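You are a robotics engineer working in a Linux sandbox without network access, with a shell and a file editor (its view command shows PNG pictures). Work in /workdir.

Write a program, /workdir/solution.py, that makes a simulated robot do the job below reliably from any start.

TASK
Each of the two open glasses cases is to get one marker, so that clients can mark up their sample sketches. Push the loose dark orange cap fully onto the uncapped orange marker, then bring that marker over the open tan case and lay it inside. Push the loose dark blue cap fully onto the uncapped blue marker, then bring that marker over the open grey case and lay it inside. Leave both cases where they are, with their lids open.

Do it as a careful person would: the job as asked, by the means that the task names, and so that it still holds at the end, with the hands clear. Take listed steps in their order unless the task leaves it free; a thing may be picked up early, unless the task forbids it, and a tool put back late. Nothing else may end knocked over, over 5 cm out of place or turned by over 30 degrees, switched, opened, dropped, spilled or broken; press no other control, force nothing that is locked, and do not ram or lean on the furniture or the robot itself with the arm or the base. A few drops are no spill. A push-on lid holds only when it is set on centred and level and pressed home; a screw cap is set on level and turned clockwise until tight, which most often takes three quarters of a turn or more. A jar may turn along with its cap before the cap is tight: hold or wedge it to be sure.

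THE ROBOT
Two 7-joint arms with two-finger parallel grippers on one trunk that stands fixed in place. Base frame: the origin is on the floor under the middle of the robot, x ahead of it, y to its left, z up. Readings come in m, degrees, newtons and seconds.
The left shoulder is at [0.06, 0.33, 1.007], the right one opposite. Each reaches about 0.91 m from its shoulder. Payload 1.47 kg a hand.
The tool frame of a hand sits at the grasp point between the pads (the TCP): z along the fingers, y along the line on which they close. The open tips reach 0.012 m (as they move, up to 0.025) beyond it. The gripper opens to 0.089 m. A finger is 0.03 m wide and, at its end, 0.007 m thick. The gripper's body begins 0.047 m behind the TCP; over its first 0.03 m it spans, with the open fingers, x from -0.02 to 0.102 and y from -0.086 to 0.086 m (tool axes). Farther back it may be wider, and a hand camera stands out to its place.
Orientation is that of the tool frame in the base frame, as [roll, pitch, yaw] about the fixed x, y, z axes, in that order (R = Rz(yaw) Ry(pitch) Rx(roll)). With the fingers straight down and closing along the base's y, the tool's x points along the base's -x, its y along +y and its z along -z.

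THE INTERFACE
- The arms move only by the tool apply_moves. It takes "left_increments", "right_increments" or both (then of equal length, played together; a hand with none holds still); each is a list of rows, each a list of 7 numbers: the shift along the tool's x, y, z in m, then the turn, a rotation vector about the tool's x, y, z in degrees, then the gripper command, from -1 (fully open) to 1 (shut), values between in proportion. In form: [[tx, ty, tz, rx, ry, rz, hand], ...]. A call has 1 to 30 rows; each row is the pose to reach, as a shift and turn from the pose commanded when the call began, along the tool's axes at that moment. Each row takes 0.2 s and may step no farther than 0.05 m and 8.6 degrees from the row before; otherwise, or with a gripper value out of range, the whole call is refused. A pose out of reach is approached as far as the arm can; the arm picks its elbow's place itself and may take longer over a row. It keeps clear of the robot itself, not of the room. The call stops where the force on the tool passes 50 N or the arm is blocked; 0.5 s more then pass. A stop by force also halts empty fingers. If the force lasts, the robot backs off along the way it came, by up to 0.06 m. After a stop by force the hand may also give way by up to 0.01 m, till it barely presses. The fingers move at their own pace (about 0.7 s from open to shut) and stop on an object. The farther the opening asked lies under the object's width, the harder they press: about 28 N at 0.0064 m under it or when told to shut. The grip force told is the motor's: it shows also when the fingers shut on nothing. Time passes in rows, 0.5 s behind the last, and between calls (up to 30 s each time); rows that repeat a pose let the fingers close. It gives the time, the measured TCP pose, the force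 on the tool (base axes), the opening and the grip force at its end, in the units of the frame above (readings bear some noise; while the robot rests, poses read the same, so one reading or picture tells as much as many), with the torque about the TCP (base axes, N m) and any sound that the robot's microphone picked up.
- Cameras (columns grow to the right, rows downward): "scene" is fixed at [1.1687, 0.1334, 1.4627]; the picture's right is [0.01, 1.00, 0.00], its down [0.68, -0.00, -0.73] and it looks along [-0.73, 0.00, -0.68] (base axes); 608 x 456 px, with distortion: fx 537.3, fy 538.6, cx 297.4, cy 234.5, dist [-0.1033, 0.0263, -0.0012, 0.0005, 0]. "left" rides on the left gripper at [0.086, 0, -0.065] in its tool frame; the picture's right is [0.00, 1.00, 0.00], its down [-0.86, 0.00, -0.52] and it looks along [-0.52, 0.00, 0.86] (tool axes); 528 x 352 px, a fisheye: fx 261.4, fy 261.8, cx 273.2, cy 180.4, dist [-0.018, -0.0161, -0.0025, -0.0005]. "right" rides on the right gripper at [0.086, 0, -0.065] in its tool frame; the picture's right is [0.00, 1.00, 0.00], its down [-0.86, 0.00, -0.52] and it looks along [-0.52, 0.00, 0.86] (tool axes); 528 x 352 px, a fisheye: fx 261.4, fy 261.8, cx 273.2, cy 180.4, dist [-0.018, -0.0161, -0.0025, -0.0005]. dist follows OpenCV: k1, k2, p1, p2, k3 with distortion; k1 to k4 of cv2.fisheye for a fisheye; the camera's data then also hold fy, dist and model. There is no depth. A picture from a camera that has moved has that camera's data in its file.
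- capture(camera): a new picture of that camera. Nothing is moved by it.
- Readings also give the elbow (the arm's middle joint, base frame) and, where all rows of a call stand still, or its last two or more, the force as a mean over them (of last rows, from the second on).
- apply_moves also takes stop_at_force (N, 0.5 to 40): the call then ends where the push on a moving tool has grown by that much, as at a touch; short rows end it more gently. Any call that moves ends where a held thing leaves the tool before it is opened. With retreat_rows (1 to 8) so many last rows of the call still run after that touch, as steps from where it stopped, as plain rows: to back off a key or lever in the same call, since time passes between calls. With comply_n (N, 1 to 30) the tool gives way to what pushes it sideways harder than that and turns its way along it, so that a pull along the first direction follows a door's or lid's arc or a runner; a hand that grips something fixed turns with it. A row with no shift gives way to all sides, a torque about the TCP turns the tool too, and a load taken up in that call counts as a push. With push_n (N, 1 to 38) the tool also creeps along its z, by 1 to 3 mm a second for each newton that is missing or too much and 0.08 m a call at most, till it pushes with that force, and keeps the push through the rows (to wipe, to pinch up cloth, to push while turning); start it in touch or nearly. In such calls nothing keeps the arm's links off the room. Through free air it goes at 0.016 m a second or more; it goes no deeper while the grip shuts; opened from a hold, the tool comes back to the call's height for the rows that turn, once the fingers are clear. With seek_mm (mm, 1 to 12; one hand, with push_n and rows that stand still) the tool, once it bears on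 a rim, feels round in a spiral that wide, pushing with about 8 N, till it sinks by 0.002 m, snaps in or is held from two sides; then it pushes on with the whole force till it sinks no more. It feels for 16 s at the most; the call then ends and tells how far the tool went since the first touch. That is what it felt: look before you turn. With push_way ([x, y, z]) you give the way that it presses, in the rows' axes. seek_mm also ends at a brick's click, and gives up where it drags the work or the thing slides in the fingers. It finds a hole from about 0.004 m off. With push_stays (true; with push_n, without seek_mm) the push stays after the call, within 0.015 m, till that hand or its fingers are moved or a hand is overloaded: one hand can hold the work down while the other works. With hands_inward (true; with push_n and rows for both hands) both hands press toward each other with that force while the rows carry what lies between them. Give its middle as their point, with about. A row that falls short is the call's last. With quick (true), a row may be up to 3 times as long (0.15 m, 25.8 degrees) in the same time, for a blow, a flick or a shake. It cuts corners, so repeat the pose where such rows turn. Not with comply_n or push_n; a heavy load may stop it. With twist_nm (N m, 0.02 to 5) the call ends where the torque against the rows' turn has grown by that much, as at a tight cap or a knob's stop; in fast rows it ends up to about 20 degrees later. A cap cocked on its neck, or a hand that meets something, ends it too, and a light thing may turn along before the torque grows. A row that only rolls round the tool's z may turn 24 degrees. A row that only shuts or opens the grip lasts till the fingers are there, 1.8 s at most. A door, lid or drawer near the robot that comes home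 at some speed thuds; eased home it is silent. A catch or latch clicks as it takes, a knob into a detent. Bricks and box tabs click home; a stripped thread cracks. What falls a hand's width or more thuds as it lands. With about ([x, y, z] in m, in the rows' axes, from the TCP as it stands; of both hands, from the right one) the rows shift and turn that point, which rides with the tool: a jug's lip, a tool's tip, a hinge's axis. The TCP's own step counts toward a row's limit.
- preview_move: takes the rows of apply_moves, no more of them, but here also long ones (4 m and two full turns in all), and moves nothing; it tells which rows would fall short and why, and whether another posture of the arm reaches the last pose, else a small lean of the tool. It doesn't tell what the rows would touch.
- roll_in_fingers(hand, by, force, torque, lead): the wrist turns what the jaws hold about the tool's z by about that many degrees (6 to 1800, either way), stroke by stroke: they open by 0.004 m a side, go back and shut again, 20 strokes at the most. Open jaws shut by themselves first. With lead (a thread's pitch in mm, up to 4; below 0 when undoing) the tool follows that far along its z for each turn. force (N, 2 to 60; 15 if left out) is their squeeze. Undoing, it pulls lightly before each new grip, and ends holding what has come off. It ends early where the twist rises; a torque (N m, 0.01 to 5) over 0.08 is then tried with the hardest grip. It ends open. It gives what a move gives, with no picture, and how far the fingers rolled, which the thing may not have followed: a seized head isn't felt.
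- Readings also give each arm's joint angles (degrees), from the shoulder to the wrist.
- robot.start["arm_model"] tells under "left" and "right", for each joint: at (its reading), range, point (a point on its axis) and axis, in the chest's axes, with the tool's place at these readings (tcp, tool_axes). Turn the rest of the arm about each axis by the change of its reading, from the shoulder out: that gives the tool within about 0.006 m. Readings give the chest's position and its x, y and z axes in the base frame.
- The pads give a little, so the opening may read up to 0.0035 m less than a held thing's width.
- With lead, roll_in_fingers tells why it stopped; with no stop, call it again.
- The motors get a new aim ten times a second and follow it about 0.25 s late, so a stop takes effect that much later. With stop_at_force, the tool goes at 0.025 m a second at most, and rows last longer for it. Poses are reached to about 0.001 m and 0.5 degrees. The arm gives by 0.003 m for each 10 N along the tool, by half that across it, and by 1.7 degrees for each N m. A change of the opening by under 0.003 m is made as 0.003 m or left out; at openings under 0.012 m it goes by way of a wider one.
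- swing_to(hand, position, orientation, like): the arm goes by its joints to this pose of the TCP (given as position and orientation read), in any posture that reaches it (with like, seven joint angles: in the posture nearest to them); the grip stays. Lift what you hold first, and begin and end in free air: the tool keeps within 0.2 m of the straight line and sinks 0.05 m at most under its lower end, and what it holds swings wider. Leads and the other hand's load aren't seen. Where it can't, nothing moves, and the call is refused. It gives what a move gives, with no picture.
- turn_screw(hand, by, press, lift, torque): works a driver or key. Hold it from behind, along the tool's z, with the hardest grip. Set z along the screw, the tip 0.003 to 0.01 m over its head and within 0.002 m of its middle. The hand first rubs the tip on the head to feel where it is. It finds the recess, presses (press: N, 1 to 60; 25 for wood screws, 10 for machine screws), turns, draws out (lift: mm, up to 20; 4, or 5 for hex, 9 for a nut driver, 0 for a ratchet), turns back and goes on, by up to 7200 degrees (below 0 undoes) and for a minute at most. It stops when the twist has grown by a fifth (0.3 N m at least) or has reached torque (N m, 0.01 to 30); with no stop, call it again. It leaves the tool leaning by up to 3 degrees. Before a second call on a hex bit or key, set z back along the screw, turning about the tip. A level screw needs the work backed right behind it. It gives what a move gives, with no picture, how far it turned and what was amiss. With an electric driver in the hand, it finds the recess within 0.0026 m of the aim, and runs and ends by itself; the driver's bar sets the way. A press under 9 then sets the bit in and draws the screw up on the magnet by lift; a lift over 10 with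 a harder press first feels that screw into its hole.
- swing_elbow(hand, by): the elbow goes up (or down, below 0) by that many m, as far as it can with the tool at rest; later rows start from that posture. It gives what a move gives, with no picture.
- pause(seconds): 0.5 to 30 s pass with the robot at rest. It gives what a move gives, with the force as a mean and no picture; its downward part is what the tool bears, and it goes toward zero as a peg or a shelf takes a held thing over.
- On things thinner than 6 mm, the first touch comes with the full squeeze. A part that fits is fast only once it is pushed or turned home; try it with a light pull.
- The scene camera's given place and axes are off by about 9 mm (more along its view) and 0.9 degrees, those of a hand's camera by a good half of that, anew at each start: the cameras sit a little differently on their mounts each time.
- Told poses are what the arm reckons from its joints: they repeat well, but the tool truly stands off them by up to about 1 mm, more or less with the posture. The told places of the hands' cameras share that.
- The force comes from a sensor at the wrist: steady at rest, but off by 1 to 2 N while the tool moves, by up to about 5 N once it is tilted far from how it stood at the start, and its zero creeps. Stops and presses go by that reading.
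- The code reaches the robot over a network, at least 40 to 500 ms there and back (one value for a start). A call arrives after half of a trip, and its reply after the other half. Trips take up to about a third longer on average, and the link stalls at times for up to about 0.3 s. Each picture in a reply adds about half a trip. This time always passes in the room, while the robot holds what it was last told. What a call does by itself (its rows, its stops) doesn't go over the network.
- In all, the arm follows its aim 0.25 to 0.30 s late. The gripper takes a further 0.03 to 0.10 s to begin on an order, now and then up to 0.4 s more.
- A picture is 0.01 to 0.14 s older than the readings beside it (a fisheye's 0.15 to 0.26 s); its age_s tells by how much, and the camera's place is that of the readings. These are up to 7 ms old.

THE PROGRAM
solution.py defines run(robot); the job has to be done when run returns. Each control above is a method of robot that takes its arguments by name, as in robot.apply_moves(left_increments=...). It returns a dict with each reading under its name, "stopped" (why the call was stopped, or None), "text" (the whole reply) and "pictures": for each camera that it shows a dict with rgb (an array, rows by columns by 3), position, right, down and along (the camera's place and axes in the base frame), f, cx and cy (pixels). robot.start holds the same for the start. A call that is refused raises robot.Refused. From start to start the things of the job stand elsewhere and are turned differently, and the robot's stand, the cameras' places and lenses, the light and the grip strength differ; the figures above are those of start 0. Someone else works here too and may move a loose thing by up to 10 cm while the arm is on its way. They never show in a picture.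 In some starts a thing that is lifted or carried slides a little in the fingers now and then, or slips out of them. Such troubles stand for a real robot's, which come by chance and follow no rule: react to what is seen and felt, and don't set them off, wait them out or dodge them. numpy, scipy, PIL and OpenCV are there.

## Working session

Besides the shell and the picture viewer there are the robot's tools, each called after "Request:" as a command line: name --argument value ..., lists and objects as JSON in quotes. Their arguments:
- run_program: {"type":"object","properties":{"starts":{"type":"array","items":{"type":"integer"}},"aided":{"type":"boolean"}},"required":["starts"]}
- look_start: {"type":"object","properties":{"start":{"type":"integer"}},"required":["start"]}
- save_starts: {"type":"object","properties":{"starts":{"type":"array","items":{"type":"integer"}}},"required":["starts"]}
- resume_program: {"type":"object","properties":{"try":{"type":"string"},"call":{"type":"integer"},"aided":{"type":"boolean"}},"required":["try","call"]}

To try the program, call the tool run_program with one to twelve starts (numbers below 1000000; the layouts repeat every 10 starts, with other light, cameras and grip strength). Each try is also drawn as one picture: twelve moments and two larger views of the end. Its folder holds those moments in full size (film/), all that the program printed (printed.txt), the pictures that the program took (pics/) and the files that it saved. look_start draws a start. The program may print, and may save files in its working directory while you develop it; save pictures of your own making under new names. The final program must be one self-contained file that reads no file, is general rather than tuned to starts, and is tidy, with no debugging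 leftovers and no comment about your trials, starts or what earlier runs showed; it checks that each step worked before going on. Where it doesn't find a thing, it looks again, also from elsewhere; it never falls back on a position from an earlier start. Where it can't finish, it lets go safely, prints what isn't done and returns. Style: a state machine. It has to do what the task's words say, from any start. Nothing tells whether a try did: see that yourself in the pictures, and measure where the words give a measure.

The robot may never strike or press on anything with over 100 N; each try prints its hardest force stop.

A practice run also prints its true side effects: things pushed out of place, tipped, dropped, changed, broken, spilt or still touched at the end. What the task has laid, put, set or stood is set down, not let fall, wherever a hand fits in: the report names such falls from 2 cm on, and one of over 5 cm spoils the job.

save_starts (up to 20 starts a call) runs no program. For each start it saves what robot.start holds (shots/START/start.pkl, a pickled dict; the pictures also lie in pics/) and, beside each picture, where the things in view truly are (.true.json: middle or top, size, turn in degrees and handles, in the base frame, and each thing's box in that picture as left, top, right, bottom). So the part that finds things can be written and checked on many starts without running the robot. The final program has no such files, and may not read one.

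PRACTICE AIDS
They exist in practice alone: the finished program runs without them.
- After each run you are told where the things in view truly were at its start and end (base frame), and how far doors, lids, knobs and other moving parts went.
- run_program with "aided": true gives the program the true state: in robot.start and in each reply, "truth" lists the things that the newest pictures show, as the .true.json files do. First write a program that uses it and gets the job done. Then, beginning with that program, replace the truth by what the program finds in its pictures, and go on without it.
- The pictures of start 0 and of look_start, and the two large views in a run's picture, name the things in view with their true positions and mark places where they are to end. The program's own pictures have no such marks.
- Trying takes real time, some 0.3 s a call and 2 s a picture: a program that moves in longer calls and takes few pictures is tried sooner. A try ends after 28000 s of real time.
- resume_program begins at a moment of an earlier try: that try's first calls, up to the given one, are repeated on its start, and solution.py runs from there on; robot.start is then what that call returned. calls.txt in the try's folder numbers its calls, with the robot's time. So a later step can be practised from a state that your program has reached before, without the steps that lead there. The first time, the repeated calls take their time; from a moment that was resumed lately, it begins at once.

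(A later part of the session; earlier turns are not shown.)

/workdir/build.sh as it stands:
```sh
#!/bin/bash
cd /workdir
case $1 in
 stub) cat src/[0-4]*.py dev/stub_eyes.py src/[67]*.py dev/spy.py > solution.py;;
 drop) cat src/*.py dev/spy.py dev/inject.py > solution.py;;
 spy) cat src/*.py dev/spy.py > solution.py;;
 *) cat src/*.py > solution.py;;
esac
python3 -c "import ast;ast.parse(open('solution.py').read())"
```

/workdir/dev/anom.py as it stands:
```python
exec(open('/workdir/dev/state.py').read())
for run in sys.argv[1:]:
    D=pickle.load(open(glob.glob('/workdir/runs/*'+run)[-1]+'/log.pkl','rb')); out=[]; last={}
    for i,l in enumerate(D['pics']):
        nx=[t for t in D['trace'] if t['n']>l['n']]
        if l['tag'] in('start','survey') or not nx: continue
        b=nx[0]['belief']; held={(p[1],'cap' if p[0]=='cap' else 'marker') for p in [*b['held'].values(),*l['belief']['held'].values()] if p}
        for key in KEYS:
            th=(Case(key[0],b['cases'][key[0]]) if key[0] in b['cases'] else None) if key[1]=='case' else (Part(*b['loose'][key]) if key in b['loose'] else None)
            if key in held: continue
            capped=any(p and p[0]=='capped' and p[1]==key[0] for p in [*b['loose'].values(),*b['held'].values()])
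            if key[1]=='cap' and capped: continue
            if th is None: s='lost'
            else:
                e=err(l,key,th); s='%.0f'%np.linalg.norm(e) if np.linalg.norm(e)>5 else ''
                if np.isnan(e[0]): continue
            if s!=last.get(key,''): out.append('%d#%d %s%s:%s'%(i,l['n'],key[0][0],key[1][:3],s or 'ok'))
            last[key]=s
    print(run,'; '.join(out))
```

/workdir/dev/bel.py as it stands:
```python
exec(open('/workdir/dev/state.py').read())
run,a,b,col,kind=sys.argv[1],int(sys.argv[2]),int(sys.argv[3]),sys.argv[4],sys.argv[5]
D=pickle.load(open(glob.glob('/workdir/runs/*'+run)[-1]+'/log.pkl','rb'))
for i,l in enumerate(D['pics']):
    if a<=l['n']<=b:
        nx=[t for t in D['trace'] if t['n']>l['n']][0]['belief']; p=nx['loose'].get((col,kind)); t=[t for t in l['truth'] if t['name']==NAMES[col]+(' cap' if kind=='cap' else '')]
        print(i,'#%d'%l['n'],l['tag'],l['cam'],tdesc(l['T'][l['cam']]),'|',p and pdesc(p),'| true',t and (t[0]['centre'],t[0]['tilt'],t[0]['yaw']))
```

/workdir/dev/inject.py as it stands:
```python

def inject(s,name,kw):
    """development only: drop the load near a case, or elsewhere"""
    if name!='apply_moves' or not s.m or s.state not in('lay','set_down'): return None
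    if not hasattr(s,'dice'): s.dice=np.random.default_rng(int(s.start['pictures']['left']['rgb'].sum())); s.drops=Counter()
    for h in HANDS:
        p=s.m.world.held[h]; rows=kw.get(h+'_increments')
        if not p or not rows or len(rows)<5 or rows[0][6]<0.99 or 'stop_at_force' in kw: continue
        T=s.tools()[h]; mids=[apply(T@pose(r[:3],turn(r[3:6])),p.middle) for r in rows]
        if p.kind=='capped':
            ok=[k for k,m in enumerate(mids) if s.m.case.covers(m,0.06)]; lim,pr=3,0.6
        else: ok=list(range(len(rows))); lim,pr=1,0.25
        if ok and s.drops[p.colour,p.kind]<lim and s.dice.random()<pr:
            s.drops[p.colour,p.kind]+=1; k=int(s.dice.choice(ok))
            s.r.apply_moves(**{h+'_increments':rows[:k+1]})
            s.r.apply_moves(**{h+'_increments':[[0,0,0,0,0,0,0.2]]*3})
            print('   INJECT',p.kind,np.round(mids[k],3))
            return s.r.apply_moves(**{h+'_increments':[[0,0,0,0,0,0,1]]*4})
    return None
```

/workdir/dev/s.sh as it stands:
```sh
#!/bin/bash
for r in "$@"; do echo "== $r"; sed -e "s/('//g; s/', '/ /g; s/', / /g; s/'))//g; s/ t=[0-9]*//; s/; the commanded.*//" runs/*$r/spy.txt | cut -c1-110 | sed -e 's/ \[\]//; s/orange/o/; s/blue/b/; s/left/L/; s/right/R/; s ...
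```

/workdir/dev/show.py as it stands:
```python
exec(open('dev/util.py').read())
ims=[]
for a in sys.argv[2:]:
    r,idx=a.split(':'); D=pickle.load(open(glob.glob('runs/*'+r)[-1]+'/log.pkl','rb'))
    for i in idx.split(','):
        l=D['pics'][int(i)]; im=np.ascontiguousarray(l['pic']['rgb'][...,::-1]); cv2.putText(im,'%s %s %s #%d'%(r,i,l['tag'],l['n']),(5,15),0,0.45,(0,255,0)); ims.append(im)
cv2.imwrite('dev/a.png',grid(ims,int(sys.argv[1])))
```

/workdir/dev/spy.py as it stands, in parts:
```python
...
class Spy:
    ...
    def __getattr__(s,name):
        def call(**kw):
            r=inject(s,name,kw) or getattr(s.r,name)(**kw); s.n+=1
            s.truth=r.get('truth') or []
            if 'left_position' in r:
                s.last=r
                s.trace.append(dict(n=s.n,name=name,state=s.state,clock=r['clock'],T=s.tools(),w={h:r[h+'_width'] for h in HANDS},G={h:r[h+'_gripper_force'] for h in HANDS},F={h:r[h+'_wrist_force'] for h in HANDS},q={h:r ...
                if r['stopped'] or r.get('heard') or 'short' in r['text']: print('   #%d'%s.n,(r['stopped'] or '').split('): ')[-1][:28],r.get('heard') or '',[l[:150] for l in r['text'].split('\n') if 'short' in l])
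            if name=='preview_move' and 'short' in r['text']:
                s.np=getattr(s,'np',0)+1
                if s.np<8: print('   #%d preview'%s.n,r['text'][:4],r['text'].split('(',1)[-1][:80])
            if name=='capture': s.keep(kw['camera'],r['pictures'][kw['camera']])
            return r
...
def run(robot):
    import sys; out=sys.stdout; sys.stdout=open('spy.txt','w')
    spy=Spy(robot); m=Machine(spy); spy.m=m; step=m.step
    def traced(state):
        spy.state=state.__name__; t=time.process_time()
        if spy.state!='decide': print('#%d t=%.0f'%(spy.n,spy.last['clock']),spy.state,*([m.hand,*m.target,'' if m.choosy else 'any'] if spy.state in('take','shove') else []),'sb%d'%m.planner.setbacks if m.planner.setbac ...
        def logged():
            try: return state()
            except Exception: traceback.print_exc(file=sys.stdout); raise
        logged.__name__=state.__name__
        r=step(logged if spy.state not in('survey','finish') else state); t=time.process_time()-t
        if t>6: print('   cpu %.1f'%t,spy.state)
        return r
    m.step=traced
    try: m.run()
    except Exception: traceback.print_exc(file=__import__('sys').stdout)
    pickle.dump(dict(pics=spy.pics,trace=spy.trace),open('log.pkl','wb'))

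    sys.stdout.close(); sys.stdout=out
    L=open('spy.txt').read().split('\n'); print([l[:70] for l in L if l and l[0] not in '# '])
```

Request:
run_program --starts '[44,45,46,50,52,53]' --aided true

```text
start 44: the program ran to its end; ended at 172 s after 183 calls; force stops 0; side effects: none; picture: runs/015_start44/film.png
truly, at the start (base frame, m): carrot orange marker middle [0.695, -0.03, 0.758], turned -90.0 degrees; tan case top [0.577, 0.305, 0.752], turned 152.0 degrees; harbour blue marker middle [0.625, -0.08, 0.758], turned -90.0 degrees; grey case top [0.54, -0.221, 0.752], turned -90.0 degrees; tan case lid middle [0.548, 0.251, 0.808], turned to 100.0 degrees (shut 0.0, open 100.0); grey case lid middle [0.601, -0.221, 0.808], turned to 100.0 degrees (shut 0.0, open 100.0); grey glasses case middle [0.54, -0.221, 0.761], turned -90.0 degrees; harbour blue marker cap middle [0.58, 0.06, 0.769], turned -90.0 degrees; tan glasses case middle [0.577, 0.305, 0.761], turned 152.0 degrees; carrot orange marker cap middle [0.68, 0.05, 0.769], turned -90.0 degrees
truly, at the end (base frame, m): carrot orange marker middle [0.695, -0.03, 0.758], turned -90.0 degrees; tan case top [0.577, 0.305, 0.752], turned 152.0 degrees; harbour blue marker middle [0.625, -0.08, 0.758], turned -90.0 degrees; grey case top [0.54, -0.221, 0.752], turned -90.0 degrees; tan case lid middle [0.548, 0.251, 0.808], turned to 100.0 degrees (shut 0.0, open 100.0); grey case lid middle [0.601, -0.221, 0.808], turned to 100.0 degrees (shut 0.0, open 100.0); tan glasses case middle [0.577, 0.305, 0.761], turned 152.0 degrees; grey glasses case middle [0.54, -0.221, 0.761], turned -90.0 degrees; eraser middle [0.83, -0.31, 0.756], turned -20.0 degrees;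 caliper slide middle [0.827, -0.416, 0.753], slid to 0.0 (shut 0.0, open 0.15); harbour blue marker cap middle [0.58, 0.06, 0.769], turned -90.0 degrees; caliper middle [0.824, -0.484, 0.752], turned -90.0 degrees; carrot orange marker cap middle [0.68, 0.05, 0.769], turned -90.0 degrees; black felt pen cap middle [0.886, -0.162, 0.757], turned -120.0 degrees; sunglasses sketch middle [1.018, 0.286, 0.75], its own corners [[0.844, 0.318, 0.75], [0.943, 0.126, 0.75], [1.191, 0.254, 0.75], [1.092, 0.446, 0.75]], 100% lying open
truly, parts that move: tan case lid turns from 0 (shut) to 100 (open) degrees: 100 at the start, 100 to 100 on the way, 100 at the end; grey case lid turns from 0 (shut) to 100 (open) degrees: 100 at the start, 100 to 100 on the way, 100 at the end; caliper slide slides from 0 (shut) to 150 (open) mm: 0 at the start, 0 to 0 on the way, 0 at the end; ruler roller turns from 0 (shut) to 360 (open) degrees: 0.1 at the start, 0.1 to 0.1 on the way, 0.1 at the end
on\' object is not subsc', 'Traceback (most recent call last):', "TypeError: 'function' object is not subscriptable", 'The step set_down broke off: TypeError("\'function\' object is not subsc', 'Traceback (most recent call last):', "TypeError: 'function' object is not subscriptable", 'The step set_down broke off: TypeError("\'function\' object is not subsc', 'Traceback (most recent call last):', "TypeError: 'function' object is not subscriptable", 'The step set_down broke off: TypeError("\'function\' object is not subsc', 'Traceback (most recent call last):', "TypeError: 'function' object is not subscriptable", 'The step set_down broke off: TypeError("\'function\' object is not subsc', 'Traceback (most recent call last):', "TypeError: 'function' object is not subscriptable", 'The step set_down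 broke off: TypeError("\'function\' object is not subsc', 'Traceback (most recent call last):', "TypeError: 'function' object is not subscriptable", 'The step set_down broke off: TypeError("\'function\' object is not subsc', 'Traceback (most recent call last):', "TypeError: 'function' object is not subscriptable", 'The step set_down broke off: TypeError("\'function\' object is not subsc', 'Traceback (most recent call last):', "TypeError: 'function' object is not subscriptable", 'The step set_down broke off: TypeError("\'function\' object is not subsc', 'Traceback (most recent call last):', "TypeError: 'function' object is not subscriptable", 'The step set_down broke off: TypeError("\'function\' object is not subsc', 'Traceback (most recent call last):', "TypeError: 'function' object is not subscriptable", 'The step set_down broke off: TypeError("\'function\' object is not subsc', 'Traceback (most recent call last):', "TypeError: 'function' object is not subscriptable", 'The step set_down broke off: TypeError("\'function\' object is not subsc', 'Traceback (most recent call last):', "TypeError: 'function' object is not subscriptable", 'The step set_down broke off: TypeError("\'function\' object is not subsc', 'Traceback (most recent call last):', "TypeError: 'function' object is not subscriptable", 'The step set_down broke off: TypeError("\'function\' object is not subsc', 'Traceback (most recent call last):', "TypeError: 'function' object is not subscriptable", 'The step set_down broke off: TypeError("\'function\' object is not subsc', 'Not done: the orange marker does not lie capped in the tan case.', 'Not done: the blue marker does not lie capped in the grey case.']

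start 45: the program ran to its end; ended at 127 s after 182 calls; force stops 0; side effects: none; picture: runs/015_start45/film.png
truly, at the start (base frame, m): carrot orange marker middle [0.645, -0.03, 0.758], turned -90.0 degrees; tan case top [0.557, 0.189, 0.752], turned 12.0 degrees; harbour blue marker middle [0.575, -0.08, 0.758], turned -90.0 degrees; grey case top [0.501, -0.255, 0.752], turned -2.0 degrees; grey case lid middle [0.503, -0.194, 0.808], turned to 100.0 degrees (shut 0.0, open 100.0); grey glasses case middle [0.501, -0.255, 0.761], turned -2.0 degrees; tan case lid middle [0.544, 0.249, 0.808], turned to 100.0 degrees (shut 0.0, open 100.0); tan glasses case middle [0.557, 0.189, 0.761], turned 12.0 degrees; harbour blue marker cap middle [0.53, 0.06, 0.769], turned -90.0 degrees; carrot orange marker cap middle [0.63, 0.05, 0.769], turned -90.0 degrees; eraser middle [0.78, -0.31, 0.756], turned -20.0 degrees; black felt pen cap middle [0.836, -0.162, 0.757], turned -120.0 degrees; caliper slide middle [0.777, -0.417, 0.753], slid to 0.0 (shut 0.0, open 0.15)
truly, at the end (base frame, m): carrot orange marker middle [0.645, -0.03, 0.758], turned -90.0 degrees; tan case top [0.557, 0.189, 0.752], turned 12.0 degrees; harbour blue marker middle [0.575, -0.08, 0.758], turned -90.0 degrees; grey case top [0.501, -0.255, 0.752], turned -2.0 degrees; tan case lid middle [0.544, 0.249, 0.808], turned to 100.0 degrees (shut 0.0, open 100.0); grey case lid middle [0.503, -0.194, 0.808], turned to 100.0 degrees (shut 0.0, open 100.0); grey glasses case middle [0.501, -0.255, 0.761], turned -2.0 degrees; tan glasses case middle [0.557, 0.189, 0.761], turned 12.0 degrees; eraser middle [0.78, -0.31, 0.756], turned -20.0 degrees; caliper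 slide middle [0.777, -0.417, 0.753], slid to 0.0 (shut 0.0, open 0.15); harbour blue marker cap middle [0.53, 0.06, 0.769], turned -90.0 degrees; caliper middle [0.774, -0.484, 0.752], turned -90.0 degrees; carrot orange marker cap middle [0.63, 0.05, 0.769], turned -90.0 degrees; black felt pen cap middle [0.836, -0.162, 0.757], turned -120.0 degrees; sunglasses sketch middle [0.968, 0.286, 0.75], its own corners [[0.794, 0.318, 0.75], [0.893, 0.126, 0.75], [1.141, 0.254, 0.75], [1.042, 0.446, 0.75]], 100% lying open; blank sheet middle [0.834, 0.632, 0.75], its own corners [[0.804, 0.806, 0.75], [0.658, 0.647, 0.75], [0.863, 0.458, 0.75], [1.01, 0.617, 0.75]], 100% lying open
truly, parts that move: grey case lid turns from 0 (shut) to 100 (open) degrees: 100 at the start, 100 to 100 on the way, 100 at the end; tan case lid turns from 0 (shut) to 100 (open) degrees: 100 at the start, 100 to 100 on the way, 100 at the end; caliper slide slides from 0 (shut) to 150 (open) mm: 0 at the start, 0 to 0 on the way, 0 at the end; ruler roller turns from 0 (shut) to 360 (open) degrees: 0.1 at the start, 0.1 to 0.1 on the way, 0.1 at the end
on\' object is not subsc', 'Traceback (most recent call last):', "TypeError: 'function' object is not subscriptable", 'The step set_down broke off: TypeError("\'function\' object is not subsc', 'Traceback (most recent call last):', "TypeError: 'function' object is not subscriptable", 'The step set_down broke off: TypeError("\'function\' object is not subsc', 'Traceback (most recent call last):', "TypeError: 'function' object is not subscriptable", 'The step set_down broke off: TypeError("\'function\' object is not subsc', 'Traceback (most recent call last):', "TypeError: 'function' object is not subscriptable", 'The step set_down broke off: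 TypeError("\'function\' object is not subsc', 'Traceback (most recent call last):', "TypeError: 'function' object is not subscriptable", 'The step set_down broke off: TypeError("\'function\' object is not subsc', 'Traceback (most recent call last):', "TypeError: 'function' object is not subscriptable", 'The step set_down broke off: TypeError("\'function\' object is not subsc', 'Traceback (most recent call last):', "TypeError: 'function' object is not subscriptable", 'The step set_down broke off: TypeError("\'function\' object is not subsc', 'Traceback (most recent call last):', "TypeError: 'function' object is not subscriptable", 'The step set_down broke off: TypeError("\'function\' object is not subsc', 'Traceback (most recent call last):', "TypeError: 'function' object is not subscriptable", 'The step set_down broke off: TypeError("\'function\' object is not subsc', 'Traceback (most recent call last):', "TypeError: 'function' object is not subscriptable", 'The step set_down broke off: TypeError("\'function\' object is not subsc', 'Traceback (most recent call last):', "TypeError: 'function' object is not subscriptable", 'The step set_down broke off: TypeError("\'function\' object is not subsc', 'Traceback (most recent call last):', "TypeError: 'function' object is not subscriptable", 'The step set_down broke off: TypeError("\'function\' object is not subsc', 'Traceback (most recent call last):', "TypeError: 'function' object is not subscriptable", 'The step set_down broke off: TypeError("\'function\' object is not subsc', 'Traceback (most recent call last):', "TypeError: 'function' object is not subscriptable", 'The step set_down broke off: TypeError("\'function\' object is not subsc', 'Not done: the orange marker does not lie capped in the tan case.', 'Not done: the blue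 marker does not lie capped in the grey case.']

start 46: the program ran to its end; ended at 151 s after 184 calls; force stops 0; side effects: none; picture: runs/015_start46/film.png
truly, at the start (base frame, m): carrot orange marker middle [0.695, 0.02, 0.758], turned -90.0 degrees; tan case top [0.523, 0.247, 0.752], turned 16.0 degrees; harbour blue marker middle [0.625, -0.03, 0.758], turned -90.0 degrees; grey case top [0.604, -0.196, 0.752], turned 3.0 degrees; tan case lid middle [0.506, 0.306, 0.808], turned to 100.0 degrees (shut 0.0, open 100.0); tan glasses case middle [0.523, 0.247, 0.761], turned 16.0 degrees; harbour blue marker cap middle [0.58, 0.11, 0.769], turned -90.0 degrees; grey case lid middle [0.601, -0.135, 0.808], turned to 100.0 degrees (shut 0.0, open 100.0); carrot orange marker cap middle [0.68, 0.1, 0.769], turned -90.0 degrees; grey glasses case middle [0.604, -0.196, 0.761], turned 3.0 degrees
truly, at the end (base frame, m): carrot orange marker middle [0.695, 0.02, 0.758], turned -91.0 degrees; tan case top [0.523, 0.247, 0.752], turned 16.0 degrees; harbour blue marker middle [0.625, -0.03, 0.758], turned -90.0 degrees; grey case top [0.604, -0.196, 0.752], turned 3.0 degrees; tan case lid middle [0.506, 0.306, 0.808], turned to 100.0 degrees (shut 0.0, open 100.0); tan glasses case middle [0.523, 0.247, 0.761], turned 16.0 degrees; grey glasses case middle [0.604, -0.196, 0.761], turned 3.0 degrees; grey case lid middle [0.601, -0.135, 0.808], turned to 100.0 degrees (shut 0.0, open 100.0); harbour blue marker cap middle [0.58, 0.11, 0.769], turned -90.0 degrees; caliper slide middle [0.827, -0.367, 0.753], slid to 0.0 (shut 0.0, open 0.15); carrot orange marker cap middle [0.68, 0.1, 0.769], turned -90.0 degrees; eraser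 middle [0.83, -0.26, 0.756], turned -20.0 degrees; caliper middle [0.824, -0.434, 0.752], turned -90.0 degrees; black felt pen cap middle [0.886, -0.112, 0.757], turned -120.0 degrees; sunglasses sketch middle [1.018, 0.336, 0.75], its own corners [[0.844, 0.368, 0.75], [0.943, 0.176, 0.75], [1.191, 0.304, 0.75], [1.092, 0.496, 0.75]], 100% lying open; black felt pen middle [1.031, 0.234, 0.755], turned -49.0 degrees
truly, parts that move: tan case lid turns from 0 (shut) to 100 (open) degrees: 100 at the start, 100 to 100 on the way, 100 at the end; grey case lid turns from 0 (shut) to 100 (open) degrees: 100 at the start, 100 to 100 on the way, 100 at the end; caliper slide slides from 0 (shut) to 150 (open) mm: 0 at the start, 0 to 0 on the way, 0 at the end; ruler roller turns from 0 (shut) to 360 (open) degrees: 0.1 at the start, 0.1 to 0.1 on the way, 0.1 at the end
on\' object is not subsc', 'Traceback (most recent call last):', "TypeError: 'function' object is not subscriptable", 'The step set_down broke off: TypeError("\'function\' object is not subsc', 'Traceback (most recent call last):', "TypeError: 'function' object is not subscriptable", 'The step set_down broke off: TypeError("\'function\' object is not subsc', 'Traceback (most recent call last):', "TypeError: 'function' object is not subscriptable", 'The step set_down broke off: TypeError("\'function\' object is not subsc', 'Traceback (most recent call last):', "TypeError: 'function' object is not subscriptable", 'The step set_down broke off: TypeError("\'function\' object is not subsc', 'Traceback (most recent call last):', "TypeError: 'function' object is not subscriptable", 'The step set_down broke off: TypeError("\'function\' object is not subsc', 'Traceback (most recent call last):', "TypeError: 'function'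 object is not subscriptable", 'The step set_down broke off: TypeError("\'function\' object is not subsc', 'Traceback (most recent call last):', "TypeError: 'function' object is not subscriptable", 'The step set_down broke off: TypeError("\'function\' object is not subsc', 'Traceback (most recent call last):', "TypeError: 'function' object is not subscriptable", 'The step set_down broke off: TypeError("\'function\' object is not subsc', 'Traceback (most recent call last):', "TypeError: 'function' object is not subscriptable", 'The step set_down broke off: TypeError("\'function\' object is not subsc', 'Traceback (most recent call last):', "TypeError: 'function' object is not subscriptable", 'The step set_down broke off: TypeError("\'function\' object is not subsc', 'Traceback (most recent call last):', "TypeError: 'function' object is not subscriptable", 'The step set_down broke off: TypeError("\'function\' object is not subsc', 'Traceback (most recent call last):', "TypeError: 'function' object is not subscriptable", 'The step set_down broke off: TypeError("\'function\' object is not subsc', 'Traceback (most recent call last):', "TypeError: 'function' object is not subscriptable", 'The step set_down broke off: TypeError("\'function\' object is not subsc', 'Traceback (most recent call last):', "TypeError: 'function' object is not subscriptable", 'The step set_down broke off: TypeError("\'function\' object is not subsc', 'Not done: the orange marker does not lie capped in the tan case.', 'Not done: the blue marker does not lie capped in the grey case.']

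start 50: the program ran to its end; ended at 157 s after 183 calls; force stops 0; side effects: none; picture: runs/015_start50/film.png
truly, at the start (base frame, m): carrot orange marker middle [0.695, 0.02, 0.758], turned -90.0 degrees; tan case top [0.58, 0.4, 0.752], turned -40.0 degrees; harbour blue marker middle [0.625, -0.03, 0.758], turned -90.0 degrees; grey case top [0.524, -0.138, 0.752], turned -18.0 degrees; harbour blue marker cap middle [0.58, 0.11, 0.769], turned -90.0 degrees; tan glasses case middle [0.58, 0.4, 0.761], turned -40.0 degrees; tan case lid middle [0.619, 0.447, 0.808], turned to 100.0 degrees (shut 0.0, open 100.0); grey case lid middle [0.543, -0.08, 0.808], turned to 100.0 degrees (shut 0.0, open 100.0); carrot orange marker cap middle [0.68, 0.1, 0.769], turned -90.0 degrees; grey glasses case middle [0.524, -0.138, 0.761], turned -18.0 degrees
truly, at the end (base frame, m): carrot orange marker middle [0.695, 0.019, 0.758], turned -91.0 degrees; tan case top [0.58, 0.4, 0.752], turned -40.0 degrees; harbour blue marker middle [0.625, -0.03, 0.758], turned -90.0 degrees; grey case top [0.524, -0.138, 0.752], turned -18.0 degrees; tan case lid middle [0.619, 0.447, 0.808], turned to 100.0 degrees (shut 0.0, open 100.0); tan glasses case middle [0.58, 0.4, 0.761], turned -40.0 degrees; harbour blue marker cap middle [0.58, 0.11, 0.769], turned -90.0 degrees; grey glasses case middle [0.524, -0.138, 0.761], turned -18.0 degrees; caliper slide middle [0.827, -0.367, 0.753], slid to 0.0 (shut 0.0, open 0.15); carrot orange marker cap middle [0.68, 0.1, 0.769], turned -90.0 degrees; grey case lid middle [0.543, -0.08, 0.808], turned to 100.0 degrees (shut 0.0, open 100.0); eraser middle [0.83, -0.26, 0.756], turned -20.0 degrees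; caliper middle [0.824, -0.434, 0.752], turned -90.0 degrees; black felt pen cap middle [0.886, -0.112, 0.757], turned -120.0 degrees; lens cloth middle [0.97, -0.5, 0.75], its own corners [[0.89, -0.431, 0.75], [0.9, -0.58, 0.75], [1.05, -0.57, 0.75], [1.04, -0.42, 0.75]], 100% lying open; sunglasses sketch middle [1.018, 0.336, 0.75], its own corners [[0.844, 0.368, 0.75], [0.943, 0.176, 0.75], [1.191, 0.304, 0.75], [1.092, 0.496, 0.75]], 100% lying open
truly, parts that move: tan case lid turns from 0 (shut) to 100 (open) degrees: 100 at the start, 100 to 100 on the way, 100 at the end; grey case lid turns from 0 (shut) to 100 (open) degrees: 100 at the start, 100 to 100 on the way, 100 at the end; caliper slide slides from 0 (shut) to 150 (open) mm: 0 at the start, 0 to 0 on the way, 0 at the end; ruler roller turns from 0 (shut) to 360 (open) degrees: 0.1 at the start, 0.1 to 0.1 on the way, 0.1 at the end
on\' object is not subsc', 'Traceback (most recent call last):', "TypeError: 'function' object is not subscriptable", 'The step set_down broke off: TypeError("\'function\' object is not subsc', 'Traceback (most recent call last):', "TypeError: 'function' object is not subscriptable", 'The step set_down broke off: TypeError("\'function\' object is not subsc', 'Traceback (most recent call last):', "TypeError: 'function' object is not subscriptable", 'The step set_down broke off: TypeError("\'function\' object is not subsc', 'Traceback (most recent call last):', "TypeError: 'function' object is not subscriptable", 'The step set_down broke off: TypeError("\'function\' object is not subsc', 'Traceback (most recent call last):', "TypeError: 'function' object is not subscriptable", 'The step set_down broke off: TypeError("\'function\' object is not subsc', 'Traceback (most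 recent call last):', "TypeError: 'function' object is not subscriptable", 'The step set_down broke off: TypeError("\'function\' object is not subsc', 'Traceback (most recent call last):', "TypeError: 'function' object is not subscriptable", 'The step set_down broke off: TypeError("\'function\' object is not subsc', 'Traceback (most recent call last):', "TypeError: 'function' object is not subscriptable", 'The step set_down broke off: TypeError("\'function\' object is not subsc', 'Traceback (most recent call last):', "TypeError: 'function' object is not subscriptable", 'The step set_down broke off: TypeError("\'function\' object is not subsc', 'Traceback (most recent call last):', "TypeError: 'function' object is not subscriptable", 'The step set_down broke off: TypeError("\'function\' object is not subsc', 'Traceback (most recent call last):', "TypeError: 'function' object is not subscriptable", 'The step set_down broke off: TypeError("\'function\' object is not subsc', 'Traceback (most recent call last):', "TypeError: 'function' object is not subscriptable", 'The step set_down broke off: TypeError("\'function\' object is not subsc', 'Traceback (most recent call last):', "TypeError: 'function' object is not subscriptable", 'The step set_down broke off: TypeError("\'function\' object is not subsc', 'Traceback (most recent call last):', "TypeError: 'function' object is not subscriptable", 'The step set_down broke off: TypeError("\'function\' object is not subsc', 'Not done: the orange marker does not lie capped in the tan case.', 'Not done: the blue marker does not lie capped in the grey case.']

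start 52: the program ran to its end; ended at 153 s after 182 calls; force stops 0; side effects: none; picture: runs/015_start52/film.png
truly, at the start (base frame, m): carrot orange marker middle [0.695, -0.03, 0.758], turned -90.0 degrees; tan case top [0.492, 0.247, 0.752], turned -62.0 degrees; harbour blue marker middle [0.625, -0.08, 0.758], turned -90.0 degrees; grey case top [0.669, -0.182, 0.752], turned -20.0 degrees; tan case lid middle [0.546, 0.276, 0.808], turned to 100.0 degrees (shut 0.0, open 100.0); tan glasses case middle [0.492, 0.247, 0.761], turned -62.0 degrees; harbour blue marker cap middle [0.58, 0.06, 0.769], turned -90.0 degrees; grey case lid middle [0.689, -0.125, 0.808], turned to 100.0 degrees (shut 0.0, open 100.0); grey glasses case middle [0.669, -0.182, 0.761], turned -20.0 degrees; carrot orange marker cap middle [0.68, 0.05, 0.769], turned -90.0 degrees
truly, at the end (base frame, m): carrot orange marker middle [0.694, -0.028, 0.758], turned -91.0 degrees; tan case top [0.492, 0.247, 0.752], turned -62.0 degrees; harbour blue marker middle [0.625, -0.08, 0.758], turned -90.0 degrees; grey case top [0.669, -0.182, 0.752], turned -20.0 degrees; tan case lid middle [0.546, 0.276, 0.808], turned to 100.0 degrees (shut 0.0, open 100.0); tan glasses case middle [0.492, 0.247, 0.761], turned -62.0 degrees; grey glasses case middle [0.669, -0.182, 0.761], turned -20.0 degrees; grey case lid middle [0.689, -0.125, 0.808], turned to 100.0 degrees (shut 0.0, open 100.0); eraser middle [0.83, -0.31, 0.756], turned -20.0 degrees; caliper slide middle [0.827, -0.417, 0.753], slid to 0.0 (shut 0.0, open 0.15); harbour blue marker cap middle [0.58, 0.06, 0.769], turned -90.0 degrees; caliper middle [0.824, -0.484, 0.752], turned -90.0 degrees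; carrot orange marker cap middle [0.68, 0.05, 0.769], turned -90.0 degrees; black felt pen cap middle [0.886, -0.162, 0.757], turned -120.0 degrees; sunglasses sketch middle [1.018, 0.286, 0.75], its own corners [[0.844, 0.318, 0.75], [0.943, 0.126, 0.75], [1.191, 0.254, 0.75], [1.092, 0.446, 0.75]], 100% lying open
truly, parts that move: tan case lid turns from 0 (shut) to 100 (open) degrees: 100 at the start, 100 to 100 on the way, 100 at the end; grey case lid turns from 0 (shut) to 100 (open) degrees: 100 at the start, 100 to 100 on the way, 100 at the end; caliper slide slides from 0 (shut) to 150 (open) mm: 0 at the start, 0 to 0 on the way, 0 at the end; ruler roller turns from 0 (shut) to 360 (open) degrees: 0.1 at the start, 0.1 to 0.1 on the way, 0.1 at the end
on\' object is not subsc', 'Traceback (most recent call last):', "TypeError: 'function' object is not subscriptable", 'The step set_down broke off: TypeError("\'function\' object is not subsc', 'Traceback (most recent call last):', "TypeError: 'function' object is not subscriptable", 'The step set_down broke off: TypeError("\'function\' object is not subsc', 'Traceback (most recent call last):', "TypeError: 'function' object is not subscriptable", 'The step set_down broke off: TypeError("\'function\' object is not subsc', 'Traceback (most recent call last):', "TypeError: 'function' object is not subscriptable", 'The step set_down broke off: TypeError("\'function\' object is not subsc', 'Traceback (most recent call last):', "TypeError: 'function' object is not subscriptable", 'The step set_down broke off: TypeError("\'function\' object is not subsc', 'Traceback (most recent call last):', "TypeError: 'function' object is not subscriptable", 'The step set_down broke off: TypeError("\'function\' object is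 not subsc', 'Traceback (most recent call last):', "TypeError: 'function' object is not subscriptable", 'The step set_down broke off: TypeError("\'function\' object is not subsc', 'Traceback (most recent call last):', "TypeError: 'function' object is not subscriptable", 'The step set_down broke off: TypeError("\'function\' object is not subsc', 'Traceback (most recent call last):', "TypeError: 'function' object is not subscriptable", 'The step set_down broke off: TypeError("\'function\' object is not subsc', 'Traceback (most recent call last):', "TypeError: 'function' object is not subscriptable", 'The step set_down broke off: TypeError("\'function\' object is not subsc', 'Traceback (most recent call last):', "TypeError: 'function' object is not subscriptable", 'The step set_down broke off: TypeError("\'function\' object is not subsc', 'Traceback (most recent call last):', "TypeError: 'function' object is not subscriptable", 'The step set_down broke off: TypeError("\'function\' object is not subsc', 'Traceback (most recent call last):', "TypeError: 'function' object is not subscriptable", 'The step set_down broke off: TypeError("\'function\' object is not subsc', 'Traceback (most recent call last):', "TypeError: 'function' object is not subscriptable", 'The step set_down broke off: TypeError("\'function\' object is not subsc', 'Not done: the orange marker does not lie capped in the tan case.', 'Not done: the blue marker does not lie capped in the grey case.']

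start 53: the program ran to its end; ended at 122 s after 184 calls; force stops 0; side effects: none; picture: runs/015_start53/film.png
truly, at the start (base frame, m): carrot orange marker middle [0.695, -0.03, 0.758], turned -90.0 degrees; tan case top [0.688, 0.165, 0.752], turned 80.0 degrees; harbour blue marker middle [0.625, -0.08, 0.758], turned -90.0 degrees; grey case top [0.615, -0.241, 0.752], turned -156.0 degrees; grey case lid middle [0.64, -0.297, 0.808], turned to 100.0 degrees (shut 0.0, open 100.0); tan case lid middle [0.628, 0.175, 0.808], turned to 100.0 degrees (shut 0.0, open 100.0); grey glasses case middle [0.615, -0.241, 0.761], turned -156.0 degrees; harbour blue marker cap middle [0.58, 0.06, 0.769], turned -90.0 degrees; tan glasses case middle [0.688, 0.165, 0.761], turned 80.0 degrees; carrot orange marker cap middle [0.68, 0.05, 0.769], turned -90.0 degrees
truly, at the end (base frame, m): carrot orange marker middle [0.695, -0.031, 0.758], turned -90.0 degrees; tan case top [0.688, 0.165, 0.752], turned 80.0 degrees; harbour blue marker middle [0.625, -0.08, 0.758], turned -90.0 degrees; grey case top [0.615, -0.241, 0.752], turned -156.0 degrees; grey case lid middle [0.64, -0.297, 0.808], turned to 100.0 degrees (shut 0.0, open 100.0); grey glasses case middle [0.615, -0.241, 0.761], turned -156.0 degrees; tan case lid middle [0.628, 0.175, 0.808], turned to 100.0 degrees (shut 0.0, open 100.0); tan glasses case middle [0.688, 0.165, 0.761], turned 80.0 degrees; eraser middle [0.83, -0.31, 0.756], turned -20.0 degrees; caliper slide middle [0.827, -0.417, 0.753], slid to 0.0 (shut 0.0, open 0.15); harbour blue marker cap middle [0.58, 0.06, 0.769], turned -90.0 degrees; caliper middle [0.824, -0.484, 0.752], turned -90.0 degrees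; carrot orange marker cap middle [0.68, 0.05, 0.769], turned -90.0 degrees; black felt pen cap middle [0.886, -0.162, 0.757], turned -120.0 degrees; sunglasses sketch middle [1.018, 0.286, 0.75], its own corners [[0.844, 0.318, 0.75], [0.943, 0.126, 0.75], [1.191, 0.254, 0.75], [1.092, 0.446, 0.75]], 100% lying open
truly, parts that move: grey case lid turns from 0 (shut) to 100 (open) degrees: 100 at the start, 100 to 100 on the way, 100 at the end; tan case lid turns from 0 (shut) to 100 (open) degrees: 100 at the start, 100 to 100 on the way, 100 at the end; caliper slide slides from 0 (shut) to 150 (open) mm: 0 at the start, 0 to 0 on the way, 0 at the end; ruler roller turns from 0 (shut) to 360 (open) degrees: 0.1 at the start, 0.1 to 0.1 on the way, 0.1 at the end
on\' object is not subsc', 'Traceback (most recent call last):', "TypeError: 'function' object is not subscriptable", 'The step set_down broke off: TypeError("\'function\' object is not subsc', 'Traceback (most recent call last):', "TypeError: 'function' object is not subscriptable", 'The step set_down broke off: TypeError("\'function\' object is not subsc', 'Traceback (most recent call last):', "TypeError: 'function' object is not subscriptable", 'The step set_down broke off: TypeError("\'function\' object is not subsc', 'Traceback (most recent call last):', "TypeError: 'function' object is not subscriptable", 'The step set_down broke off: TypeError("\'function\' object is not subsc', 'Traceback (most recent call last):', "TypeError: 'function' object is not subscriptable", 'The step set_down broke off: TypeError("\'function\' object is not subsc', 'Traceback (most recent call last):', "TypeError: 'function' object is not subscriptable", 'The step set_down broke off: TypeError("\'function\' object is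 not subsc', 'Traceback (most recent call last):', "TypeError: 'function' object is not subscriptable", 'The step set_down broke off: TypeError("\'function\' object is not subsc', 'Traceback (most recent call last):', "TypeError: 'function' object is not subscriptable", 'The step set_down broke off: TypeError("\'function\' object is not subsc', 'Traceback (most recent call last):', "TypeError: 'function' object is not subscriptable", 'The step set_down broke off: TypeError("\'function\' object is not subsc', 'Traceback (most recent call last):', "TypeError: 'function' object is not subscriptable", 'The step set_down broke off: TypeError("\'function\' object is not subsc', 'Traceback (most recent call last):', "TypeError: 'function' object is not subscriptable", 'The step set_down broke off: TypeError("\'function\' object is not subsc', 'Traceback (most recent call last):', "TypeError: 'function' object is not subscriptable", 'The step set_down broke off: TypeError("\'function\' object is not subsc', 'Traceback (most recent call last):', "TypeError: 'function' object is not subscriptable", 'The step set_down broke off: TypeError("\'function\' object is not subsc', 'Traceback (most recent call last):', "TypeError: 'function' object is not subscriptable", 'The step set_down broke off: TypeError("\'function\' object is not subsc', 'Not done: the orange marker does not lie capped in the tan case.', 'Not done: the blue marker does not lie capped in the grey case.']
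```

```bash
cd /workdir && sed -i "s/if not hasattr(s,'dice')/if 'dice' not in s.__dict__/" dev/inject.py && python3 - <<'EOF'
p='/workdir/dev/spy.py'; s=open(p).read()
s=s.replace("print([l[:70] for l in L if l and l[0] not in '# '])","print(dict(Counter(l[:34] for l in L if l and l[0] not in '# ')))")
s=s.replace("s.np=getattr(s,'np',0)+1","s.np=s.__dict__.get('np',0)+1")
open(p,'w').write(s)
EOF
./build.sh drop
```

```text
(no output)
```

Request:
run_program --starts '[44,50]' --aided true

```text
start 44: the program ran to its end; ended at 1574 s after 1065 calls; force stops 0; side effects: none; picture: runs/016_start44/film.png
truly, at the start (base frame, m): carrot orange marker middle [0.695, -0.03, 0.758], turned -90.0 degrees; tan case top [0.577, 0.305, 0.752], turned 152.0 degrees; harbour blue marker middle [0.625, -0.08, 0.758], turned -90.0 degrees; grey case top [0.54, -0.221, 0.752], turned -90.0 degrees; tan case lid middle [0.548, 0.251, 0.808], turned to 100.0 degrees (shut 0.0, open 100.0); grey case lid middle [0.601, -0.221, 0.808], turned to 100.0 degrees (shut 0.0, open 100.0); grey glasses case middle [0.54, -0.221, 0.761], turned -90.0 degrees; harbour blue marker cap middle [0.58, 0.06, 0.769], turned -90.0 degrees; tan glasses case middle [0.577, 0.305, 0.761], turned 152.0 degrees; carrot orange marker cap middle [0.68, 0.05, 0.769], turned -90.0 degrees
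truly, at the end (base frame, m): carrot orange marker middle [0.612, 0.299, 0.772], turned 154.0 degrees; tan case top [0.577, 0.305, 0.752], turned 152.0 degrees; harbour blue marker middle [0.538, -0.224, 0.76], turned 180.0 degrees; grey case top [0.54, -0.221, 0.752], turned -90.0 degrees; tan case lid middle [0.548, 0.251, 0.808], turned to 100.0 degrees (shut 0.0, open 100.0); grey case lid middle [0.601, -0.221, 0.808], turned to 100.0 degrees (shut 0.0, open 100.0); carrot orange marker cap middle [0.661, 0.26, 0.782], turned 154.0 degrees; tan glasses case middle [0.577, 0.305, 0.761], turned 152.0 degrees; grey glasses case middle [0.54, -0.221, 0.761], turned -90.0 degrees; harbour blue marker cap middle [0.538, -0.161, 0.76], turned 0.0 degrees; eraser middle [0.83, -0.31, 0.756], turned -20.0 degrees; caliper slide middle [0.827, -0.416, 0.753], slid to 0.0 (shut 0.0, open 0.15); caliper middle [0.824, -0.484, 0.752], turned -90.0 degrees; black felt pen cap middle [0.886, -0.162, 0.757], turned -120.0 degrees
truly, parts that move: tan case lid turns from 0 (shut) to 100 (open) degrees: 100 at the start, 100 to 100 on the way, 100 at the end; grey case lid turns from 0 (shut) to 100 (open) degrees: 100 at the start, 100 to 100 on the way, 100 at the end; caliper slide slides from 0 (shut) to 150 (open) mm: 0 at the start, 0 to 0 on the way, 0 at the end; ruler roller turns from 0 (shut) to 360 (open) degrees: 0.1 at the start, 0.1 to 0.1 on the way, 0.1 at the end
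{'The orange marker slipped out of t': 3, 'The orange cap slipped out of the ': 1, 'Traceback (most recent call last):': 1, 'Refused: row 1 steps farther than ': 1, 'The step set_down broke off: Refus': 1, 'The blue marker slipped out of the': 1, 'The blue cap slipped out of the ri': 1, 'Not done: the orange marker does n': 1}

start 50: the program ran to its end; ended at 641 s after 374 calls; force stops 0; side effects: none; picture: runs/016_start50/film.png
truly, at the start (base frame, m): carrot orange marker middle [0.695, 0.02, 0.758], turned -90.0 degrees; tan case top [0.58, 0.4, 0.752], turned -40.0 degrees; harbour blue marker middle [0.625, -0.03, 0.758], turned -90.0 degrees; grey case top [0.524, -0.138, 0.752], turned -18.0 degrees; harbour blue marker cap middle [0.58, 0.11, 0.769], turned -90.0 degrees; tan glasses case middle [0.58, 0.4, 0.761], turned -40.0 degrees; tan case lid middle [0.619, 0.447, 0.808], turned to 100.0 degrees (shut 0.0, open 100.0); grey case lid middle [0.543, -0.08, 0.808], turned to 100.0 degrees (shut 0.0, open 100.0); carrot orange marker cap middle [0.68, 0.1, 0.769], turned -90.0 degrees; grey glasses case middle [0.524, -0.138, 0.761], turned -18.0 degrees
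truly, at the end (base frame, m): carrot orange marker middle [0.577, 0.4, 0.76], turned -130.0 degrees; tan case top [0.58, 0.4, 0.752], turned -40.0 degrees; harbour blue marker middle [0.52, -0.142, 0.76], turned -108.0 degrees; grey case top [0.524, -0.14, 0.752], turned -18.0 degrees; carrot orange marker cap middle [0.625, 0.359, 0.76], turned -130.0 degrees; tan case lid middle [0.619, 0.447, 0.808], turned to 100.0 degrees (shut 0.0, open 100.0); tan glasses case middle [0.58, 0.4, 0.761], turned -40.0 degrees; harbour blue marker cap middle [0.58, -0.161, 0.76], turned -108.0 degrees; grey glasses case middle [0.524, -0.14, 0.761], turned -18.0 degrees; caliper slide middle [0.827, -0.367, 0.753], slid to 0.0 (shut 0.0, open 0.15); grey case lid middle [0.543, -0.082, 0.808], turned to 100.0 degrees (shut 0.0, open 100.0); eraser middle [0.83, -0.26, 0.756], turned -20.0 degrees; caliper middle [0.824, -0.434, 0.752], turned -90.0 degrees; black felt pen cap middle [0.886, -0.112, 0.757], turned -120.0 degrees; lens cloth middle [0.97, -0.5, 0.75], its own corners [[0.89, -0.431, 0.75], [0.9, -0.58, 0.75], [1.05, -0.57, 0.75], [1.04, -0.42, 0.75]], 100% lying open; sunglasses sketch middle [1.018, 0.336, 0.75], its own corners [[0.844, 0.368, 0.75], [0.943, 0.176, 0.75], [1.191, 0.304, 0.75], [1.092, 0.496, 0.75]], 100% lying open
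truly, parts that move: tan case lid turns from 0 (shut) to 100 (open) degrees: 100 at the start, 100 to 100 on the way, 100 at the end; grey case lid turns from 0 (shut) to 100 (open) degrees: 100 at the start, 100 to 100 on the way, 100 at the end; caliper slide slides from 0 (shut) to 150 (open) mm: 0 at the start, 0 to 0 on the way, 0 at the end; ruler roller turns from 0 (shut) to 360 (open) degrees: 0.1 at the start, 0.1 to 0.1 on the way, 0.1 at the end
{'The orange cap slipped out of the ': 1, 'Traceback (most recent call last):': 1, 'Refused: row 1 steps farther than ': 1, 'The step set_down broke off: Refus': 1, 'The blue marker slipped out of the': 2, 'Both markers are capped and lie in': 1}
```

```bash
cd /workdir && export OMP_NUM_THREADS=1 OPENBLAS_NUM_THREADS=1; dev/s.sh 016_start44 016_start50 | sed 's/the force on the tool change/F/g; s/ slipped out of the . hand./ SLIP/g; s/ File "[^;]*;[^;]*;//g' | cut -c1-2300; python3 dev/anom.py 016_start44 016_start50 | cut -c1-900
```

```text
== 016_start44
9 take L o m;20 sd; INJECT m [0.716 0.058 0.822];The o m SLIP;25 search;29 take L o m;40 sd;49 take R o cap;61 sd;71 take R o cap;83 sd; INJECT cap [ 0.695 -0.019 0.778];The o cap SLIP;87 search;100 slip_on;106 slip_on;127 press;134 take L o m;147 sd;156 take R o cap;169 sd;178 slip_on;202 press;235 take L o m;246 lay; INJECT capped [0.627 0.212 0.902]; #249 thud; INJECT capped [0.591 0.289 0.902];The o m SLIP;251 search;255 take L o m;259 take L o m;267 lay; INJECT capped [0.617 0.299 0.814];The o m SLIP;271 search; cpu 11.1 search;317 search; cpu 10.0 search;361 search;405 search;449 search;494 search;539 search;583 search;627 search;673 search; cpu 11.2 search;719 search; cpu 10.7 search;764 search;809 search;853 give_up;853 take R b m;864 sd; INJECT m [ 0.631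 -0.071 0.874];Traceback (most recent call last):; ~~~~~^^; ~~~~~~~~~~~^^^^^^^^^^^^^^^^^^^^^^^^^^^^^^^^; ~~~~~~~~~~~~~~^^^^^^^^^^^^^^^^^^^^^^^^^^^^^^^^^^^^^^^^^^^^^^^^^^^^^^^^^^^; ~~~~~~~~~^^^^^^^^^^^^^^^^^^^^^^^^^^^^^^^^^^^^^^^^^^^^^^^^^^^; ~~~~~~~~~~~~~~~~~~~~~~^^^^^^^^^^^^^^^^^^^; s.n+=1; ~~~~~~~~~~~~~~~~~^^^^^^; ~~~~~~~~~~~~^^;Refused: row 1 steps farther than a row can; nothing moved;The step sd broke off: Refusedrow 1 steps farther than a row can; nothing moved');The b m SLIP;868 search sb1;872 take L b m sb1;885 sd sb1;894 take R b cap sb1;908 sd sb1;918 take R b cap sb1;929 sd sb1; INJECT cap [0.56 0.024 0.797];The b cap SLIP;933 search sb1;939 take R b cap sb1;952 sd sb1;961 slip_on sb1;990 press sb1;1023 take R b m;1036 lay;Not done: the o m does not lie capped in the tan case.;
== 016_start50
9 take L o m;23 sd;33 take R o cap;44 sd; INJECT cap [0.698 0.084 0.789];The o cap SLIP;49 search;62 take R o cap;74 sd;83 slip_on;109 press;116 press;151 take L o m;165 lay;175 take R b m;188 sd; INJECT m [ 0.625 -0.029 0.876];Traceback (most recent call last):; ~~~~~^^; ~~~~~~~~~~~^^^^^^^^^^^^^^^^^^^^^^^^^^^^^^^^; ~~~~~~~~~~~~~~^^^^^^^^^^^^^^^^^^^^^^^^^^^^^^^^^^^^^^^^^^^^^^^^^^^^^^^^^^^; ~~~~~~~~~^^^^^^^^^^^^^^^^^^^^^^^^^^^^^^^^^^^^^^^^^^^^^^^^^^^; ~~~~~~~~~~~~~~~~~~~~~~^^^^^^^^^^^^^^^^^^^; s.n+=1; ~~~~~~~~~~~~~~~~~^^^^^^; ~~~~~~~~~~~~^^;Refused: row 1 steps farther than a row can; nothing moved;The step sd broke off: Refusedrow 1 steps farther than a row can; nothing moved');The b m SLIP;192 search sb1;196 take L b m sb1;207 sd sb1;217 take R b cap sb1;231 sd sb1;241 take R b cap sb1;252 sd sb1;261 slip_on sb1;286 press sb1;322 take R b m;335 lay; INJECT capped [ 0.523 -0.143 0.891];The b m SLIP;340 search;344 take R b m;355 lay;
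016_start44 25#91 ocap:lost; 27#100 ocap:6; 28#106 ocap:5; 33#121 omar:9; 34#124 omar:23; 35#127 ocap:6; 36#133 omar:ok; 38#141 ocap:7; 40#148 ocap:ok; 67#275 omar:lost; 67#275 ocap:lost
016_start50 16#56 ocap:lost; 18#62 ocap:ok; 29#106 omar:6; 30#109 omar:ok
```

```bash
cd /workdir && export OMP_NUM_THREADS=1 OPENBLAS_NUM_THREADS=1; sed -i "s/            return s.r.apply_moves(\*\*{h+'_increments':\[\[0,0,0,0,0,0,1\]\]\*4})/            return dict(s.r.apply_moves(**{h+'_increments':[[0,0,0,0,0,0,1]]*4}),stopped='held thing left')/" dev/inject.py; python3 dev/bel.py 016_start44 86 134 orange cap | cut -c1-200; python3 dev/show.py 3 016_start44:67,68,26,27,29,33
```

```text
25 #91 search right [ 0.659 -0.036  0.92 ] yaw 26 lean 20 | None | true ([0.697, -0.008, 0.762], 108, 168.0)
26 #94 search right [ 0.658 -0.036  1.02 ] yaw 26 lean 20 | None | true ([0.697, -0.008, 0.762], 108, 168.0)
27 #100 search left [0.582 0.02  0.999] yaw -31 lean 20 | cap [ 0.6991 -0.0064  0.7569] ax [-0.26 -0.97 -0.04] | true ([0.697, -0.008, 0.762], 108, 168.0)
28 #106 slip_on right [ 0.695 -0.027  0.824] yaw 75 lean 14 | cap [ 0.6964 -0.0077  0.7569] ax [-0.2  -0.98 -0.04] | true ([0.697, -0.008, 0.762], 108, 168.0)
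29 #109 slip_on right [ 0.692 -0.028  0.823] yaw 78 lean 14 | cap [ 0.6964 -0.0078  0.7569] ax [-0.19 -0.98 -0.04] | true ([0.697, -0.008, 0.762], 108, 168.0)
30 #112 slip_on right [ 0.694 -0.018  0.779] yaw 79 lean 14 | cap [ 0.6964 -0.0078  0.7569] ax [-0.19 -0.98 -0.04] | true ([0.697, -0.008, 0.762], 108, 168.0)
31 #115 slip_on right [ 0.69  -0.025  0.78 ] yaw 74 lean 14 | None | true ([0.693, -0.015, 0.762], 108, 164.0)
32 #119 slip_on right [ 0.694 -0.014  0.78 ] yaw 74 lean 14 | None | true ([0.696, -0.005, 0.763], 108, 164.0)
33 #121 slip_on right [ 0.696 -0.007  0.78 ] yaw 74 lean 14 | None | true ([0.698, 0.003, 0.763], 107, 164.0)
34 #124 slip_on right [0.699 0.007 0.78 ] yaw 74 lean 14 | None | true ([0.702, 0.016, 0.762], 107, 164.0)
35 #127 slip_on right [0.7   0.007 0.824] yaw 74 lean 14 | cap [0.7018 0.0169 0.7569] ax [-0.25 -0.97 -0.04] | true ([0.702, 0.016, 0.763], 109, 164.0)
36 #133 press_home left [0.742 0.171 0.806] yaw 74 lean 7 | cap [0.7018 0.0169 0.7569] ax [-0.25 -0.97 -0.04] | true ([0.702, 0.016, 0.763], 109, 164.0)
37 #134 press_home right [ 0.689 -0.018  0.808] yaw -16 lean 7 | cap [0.7018 0.0169 0.7569] ax [-0.25 -0.97 -0.04] | true ([0.702, 0.016, 0.763], 109, 164.0)
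```

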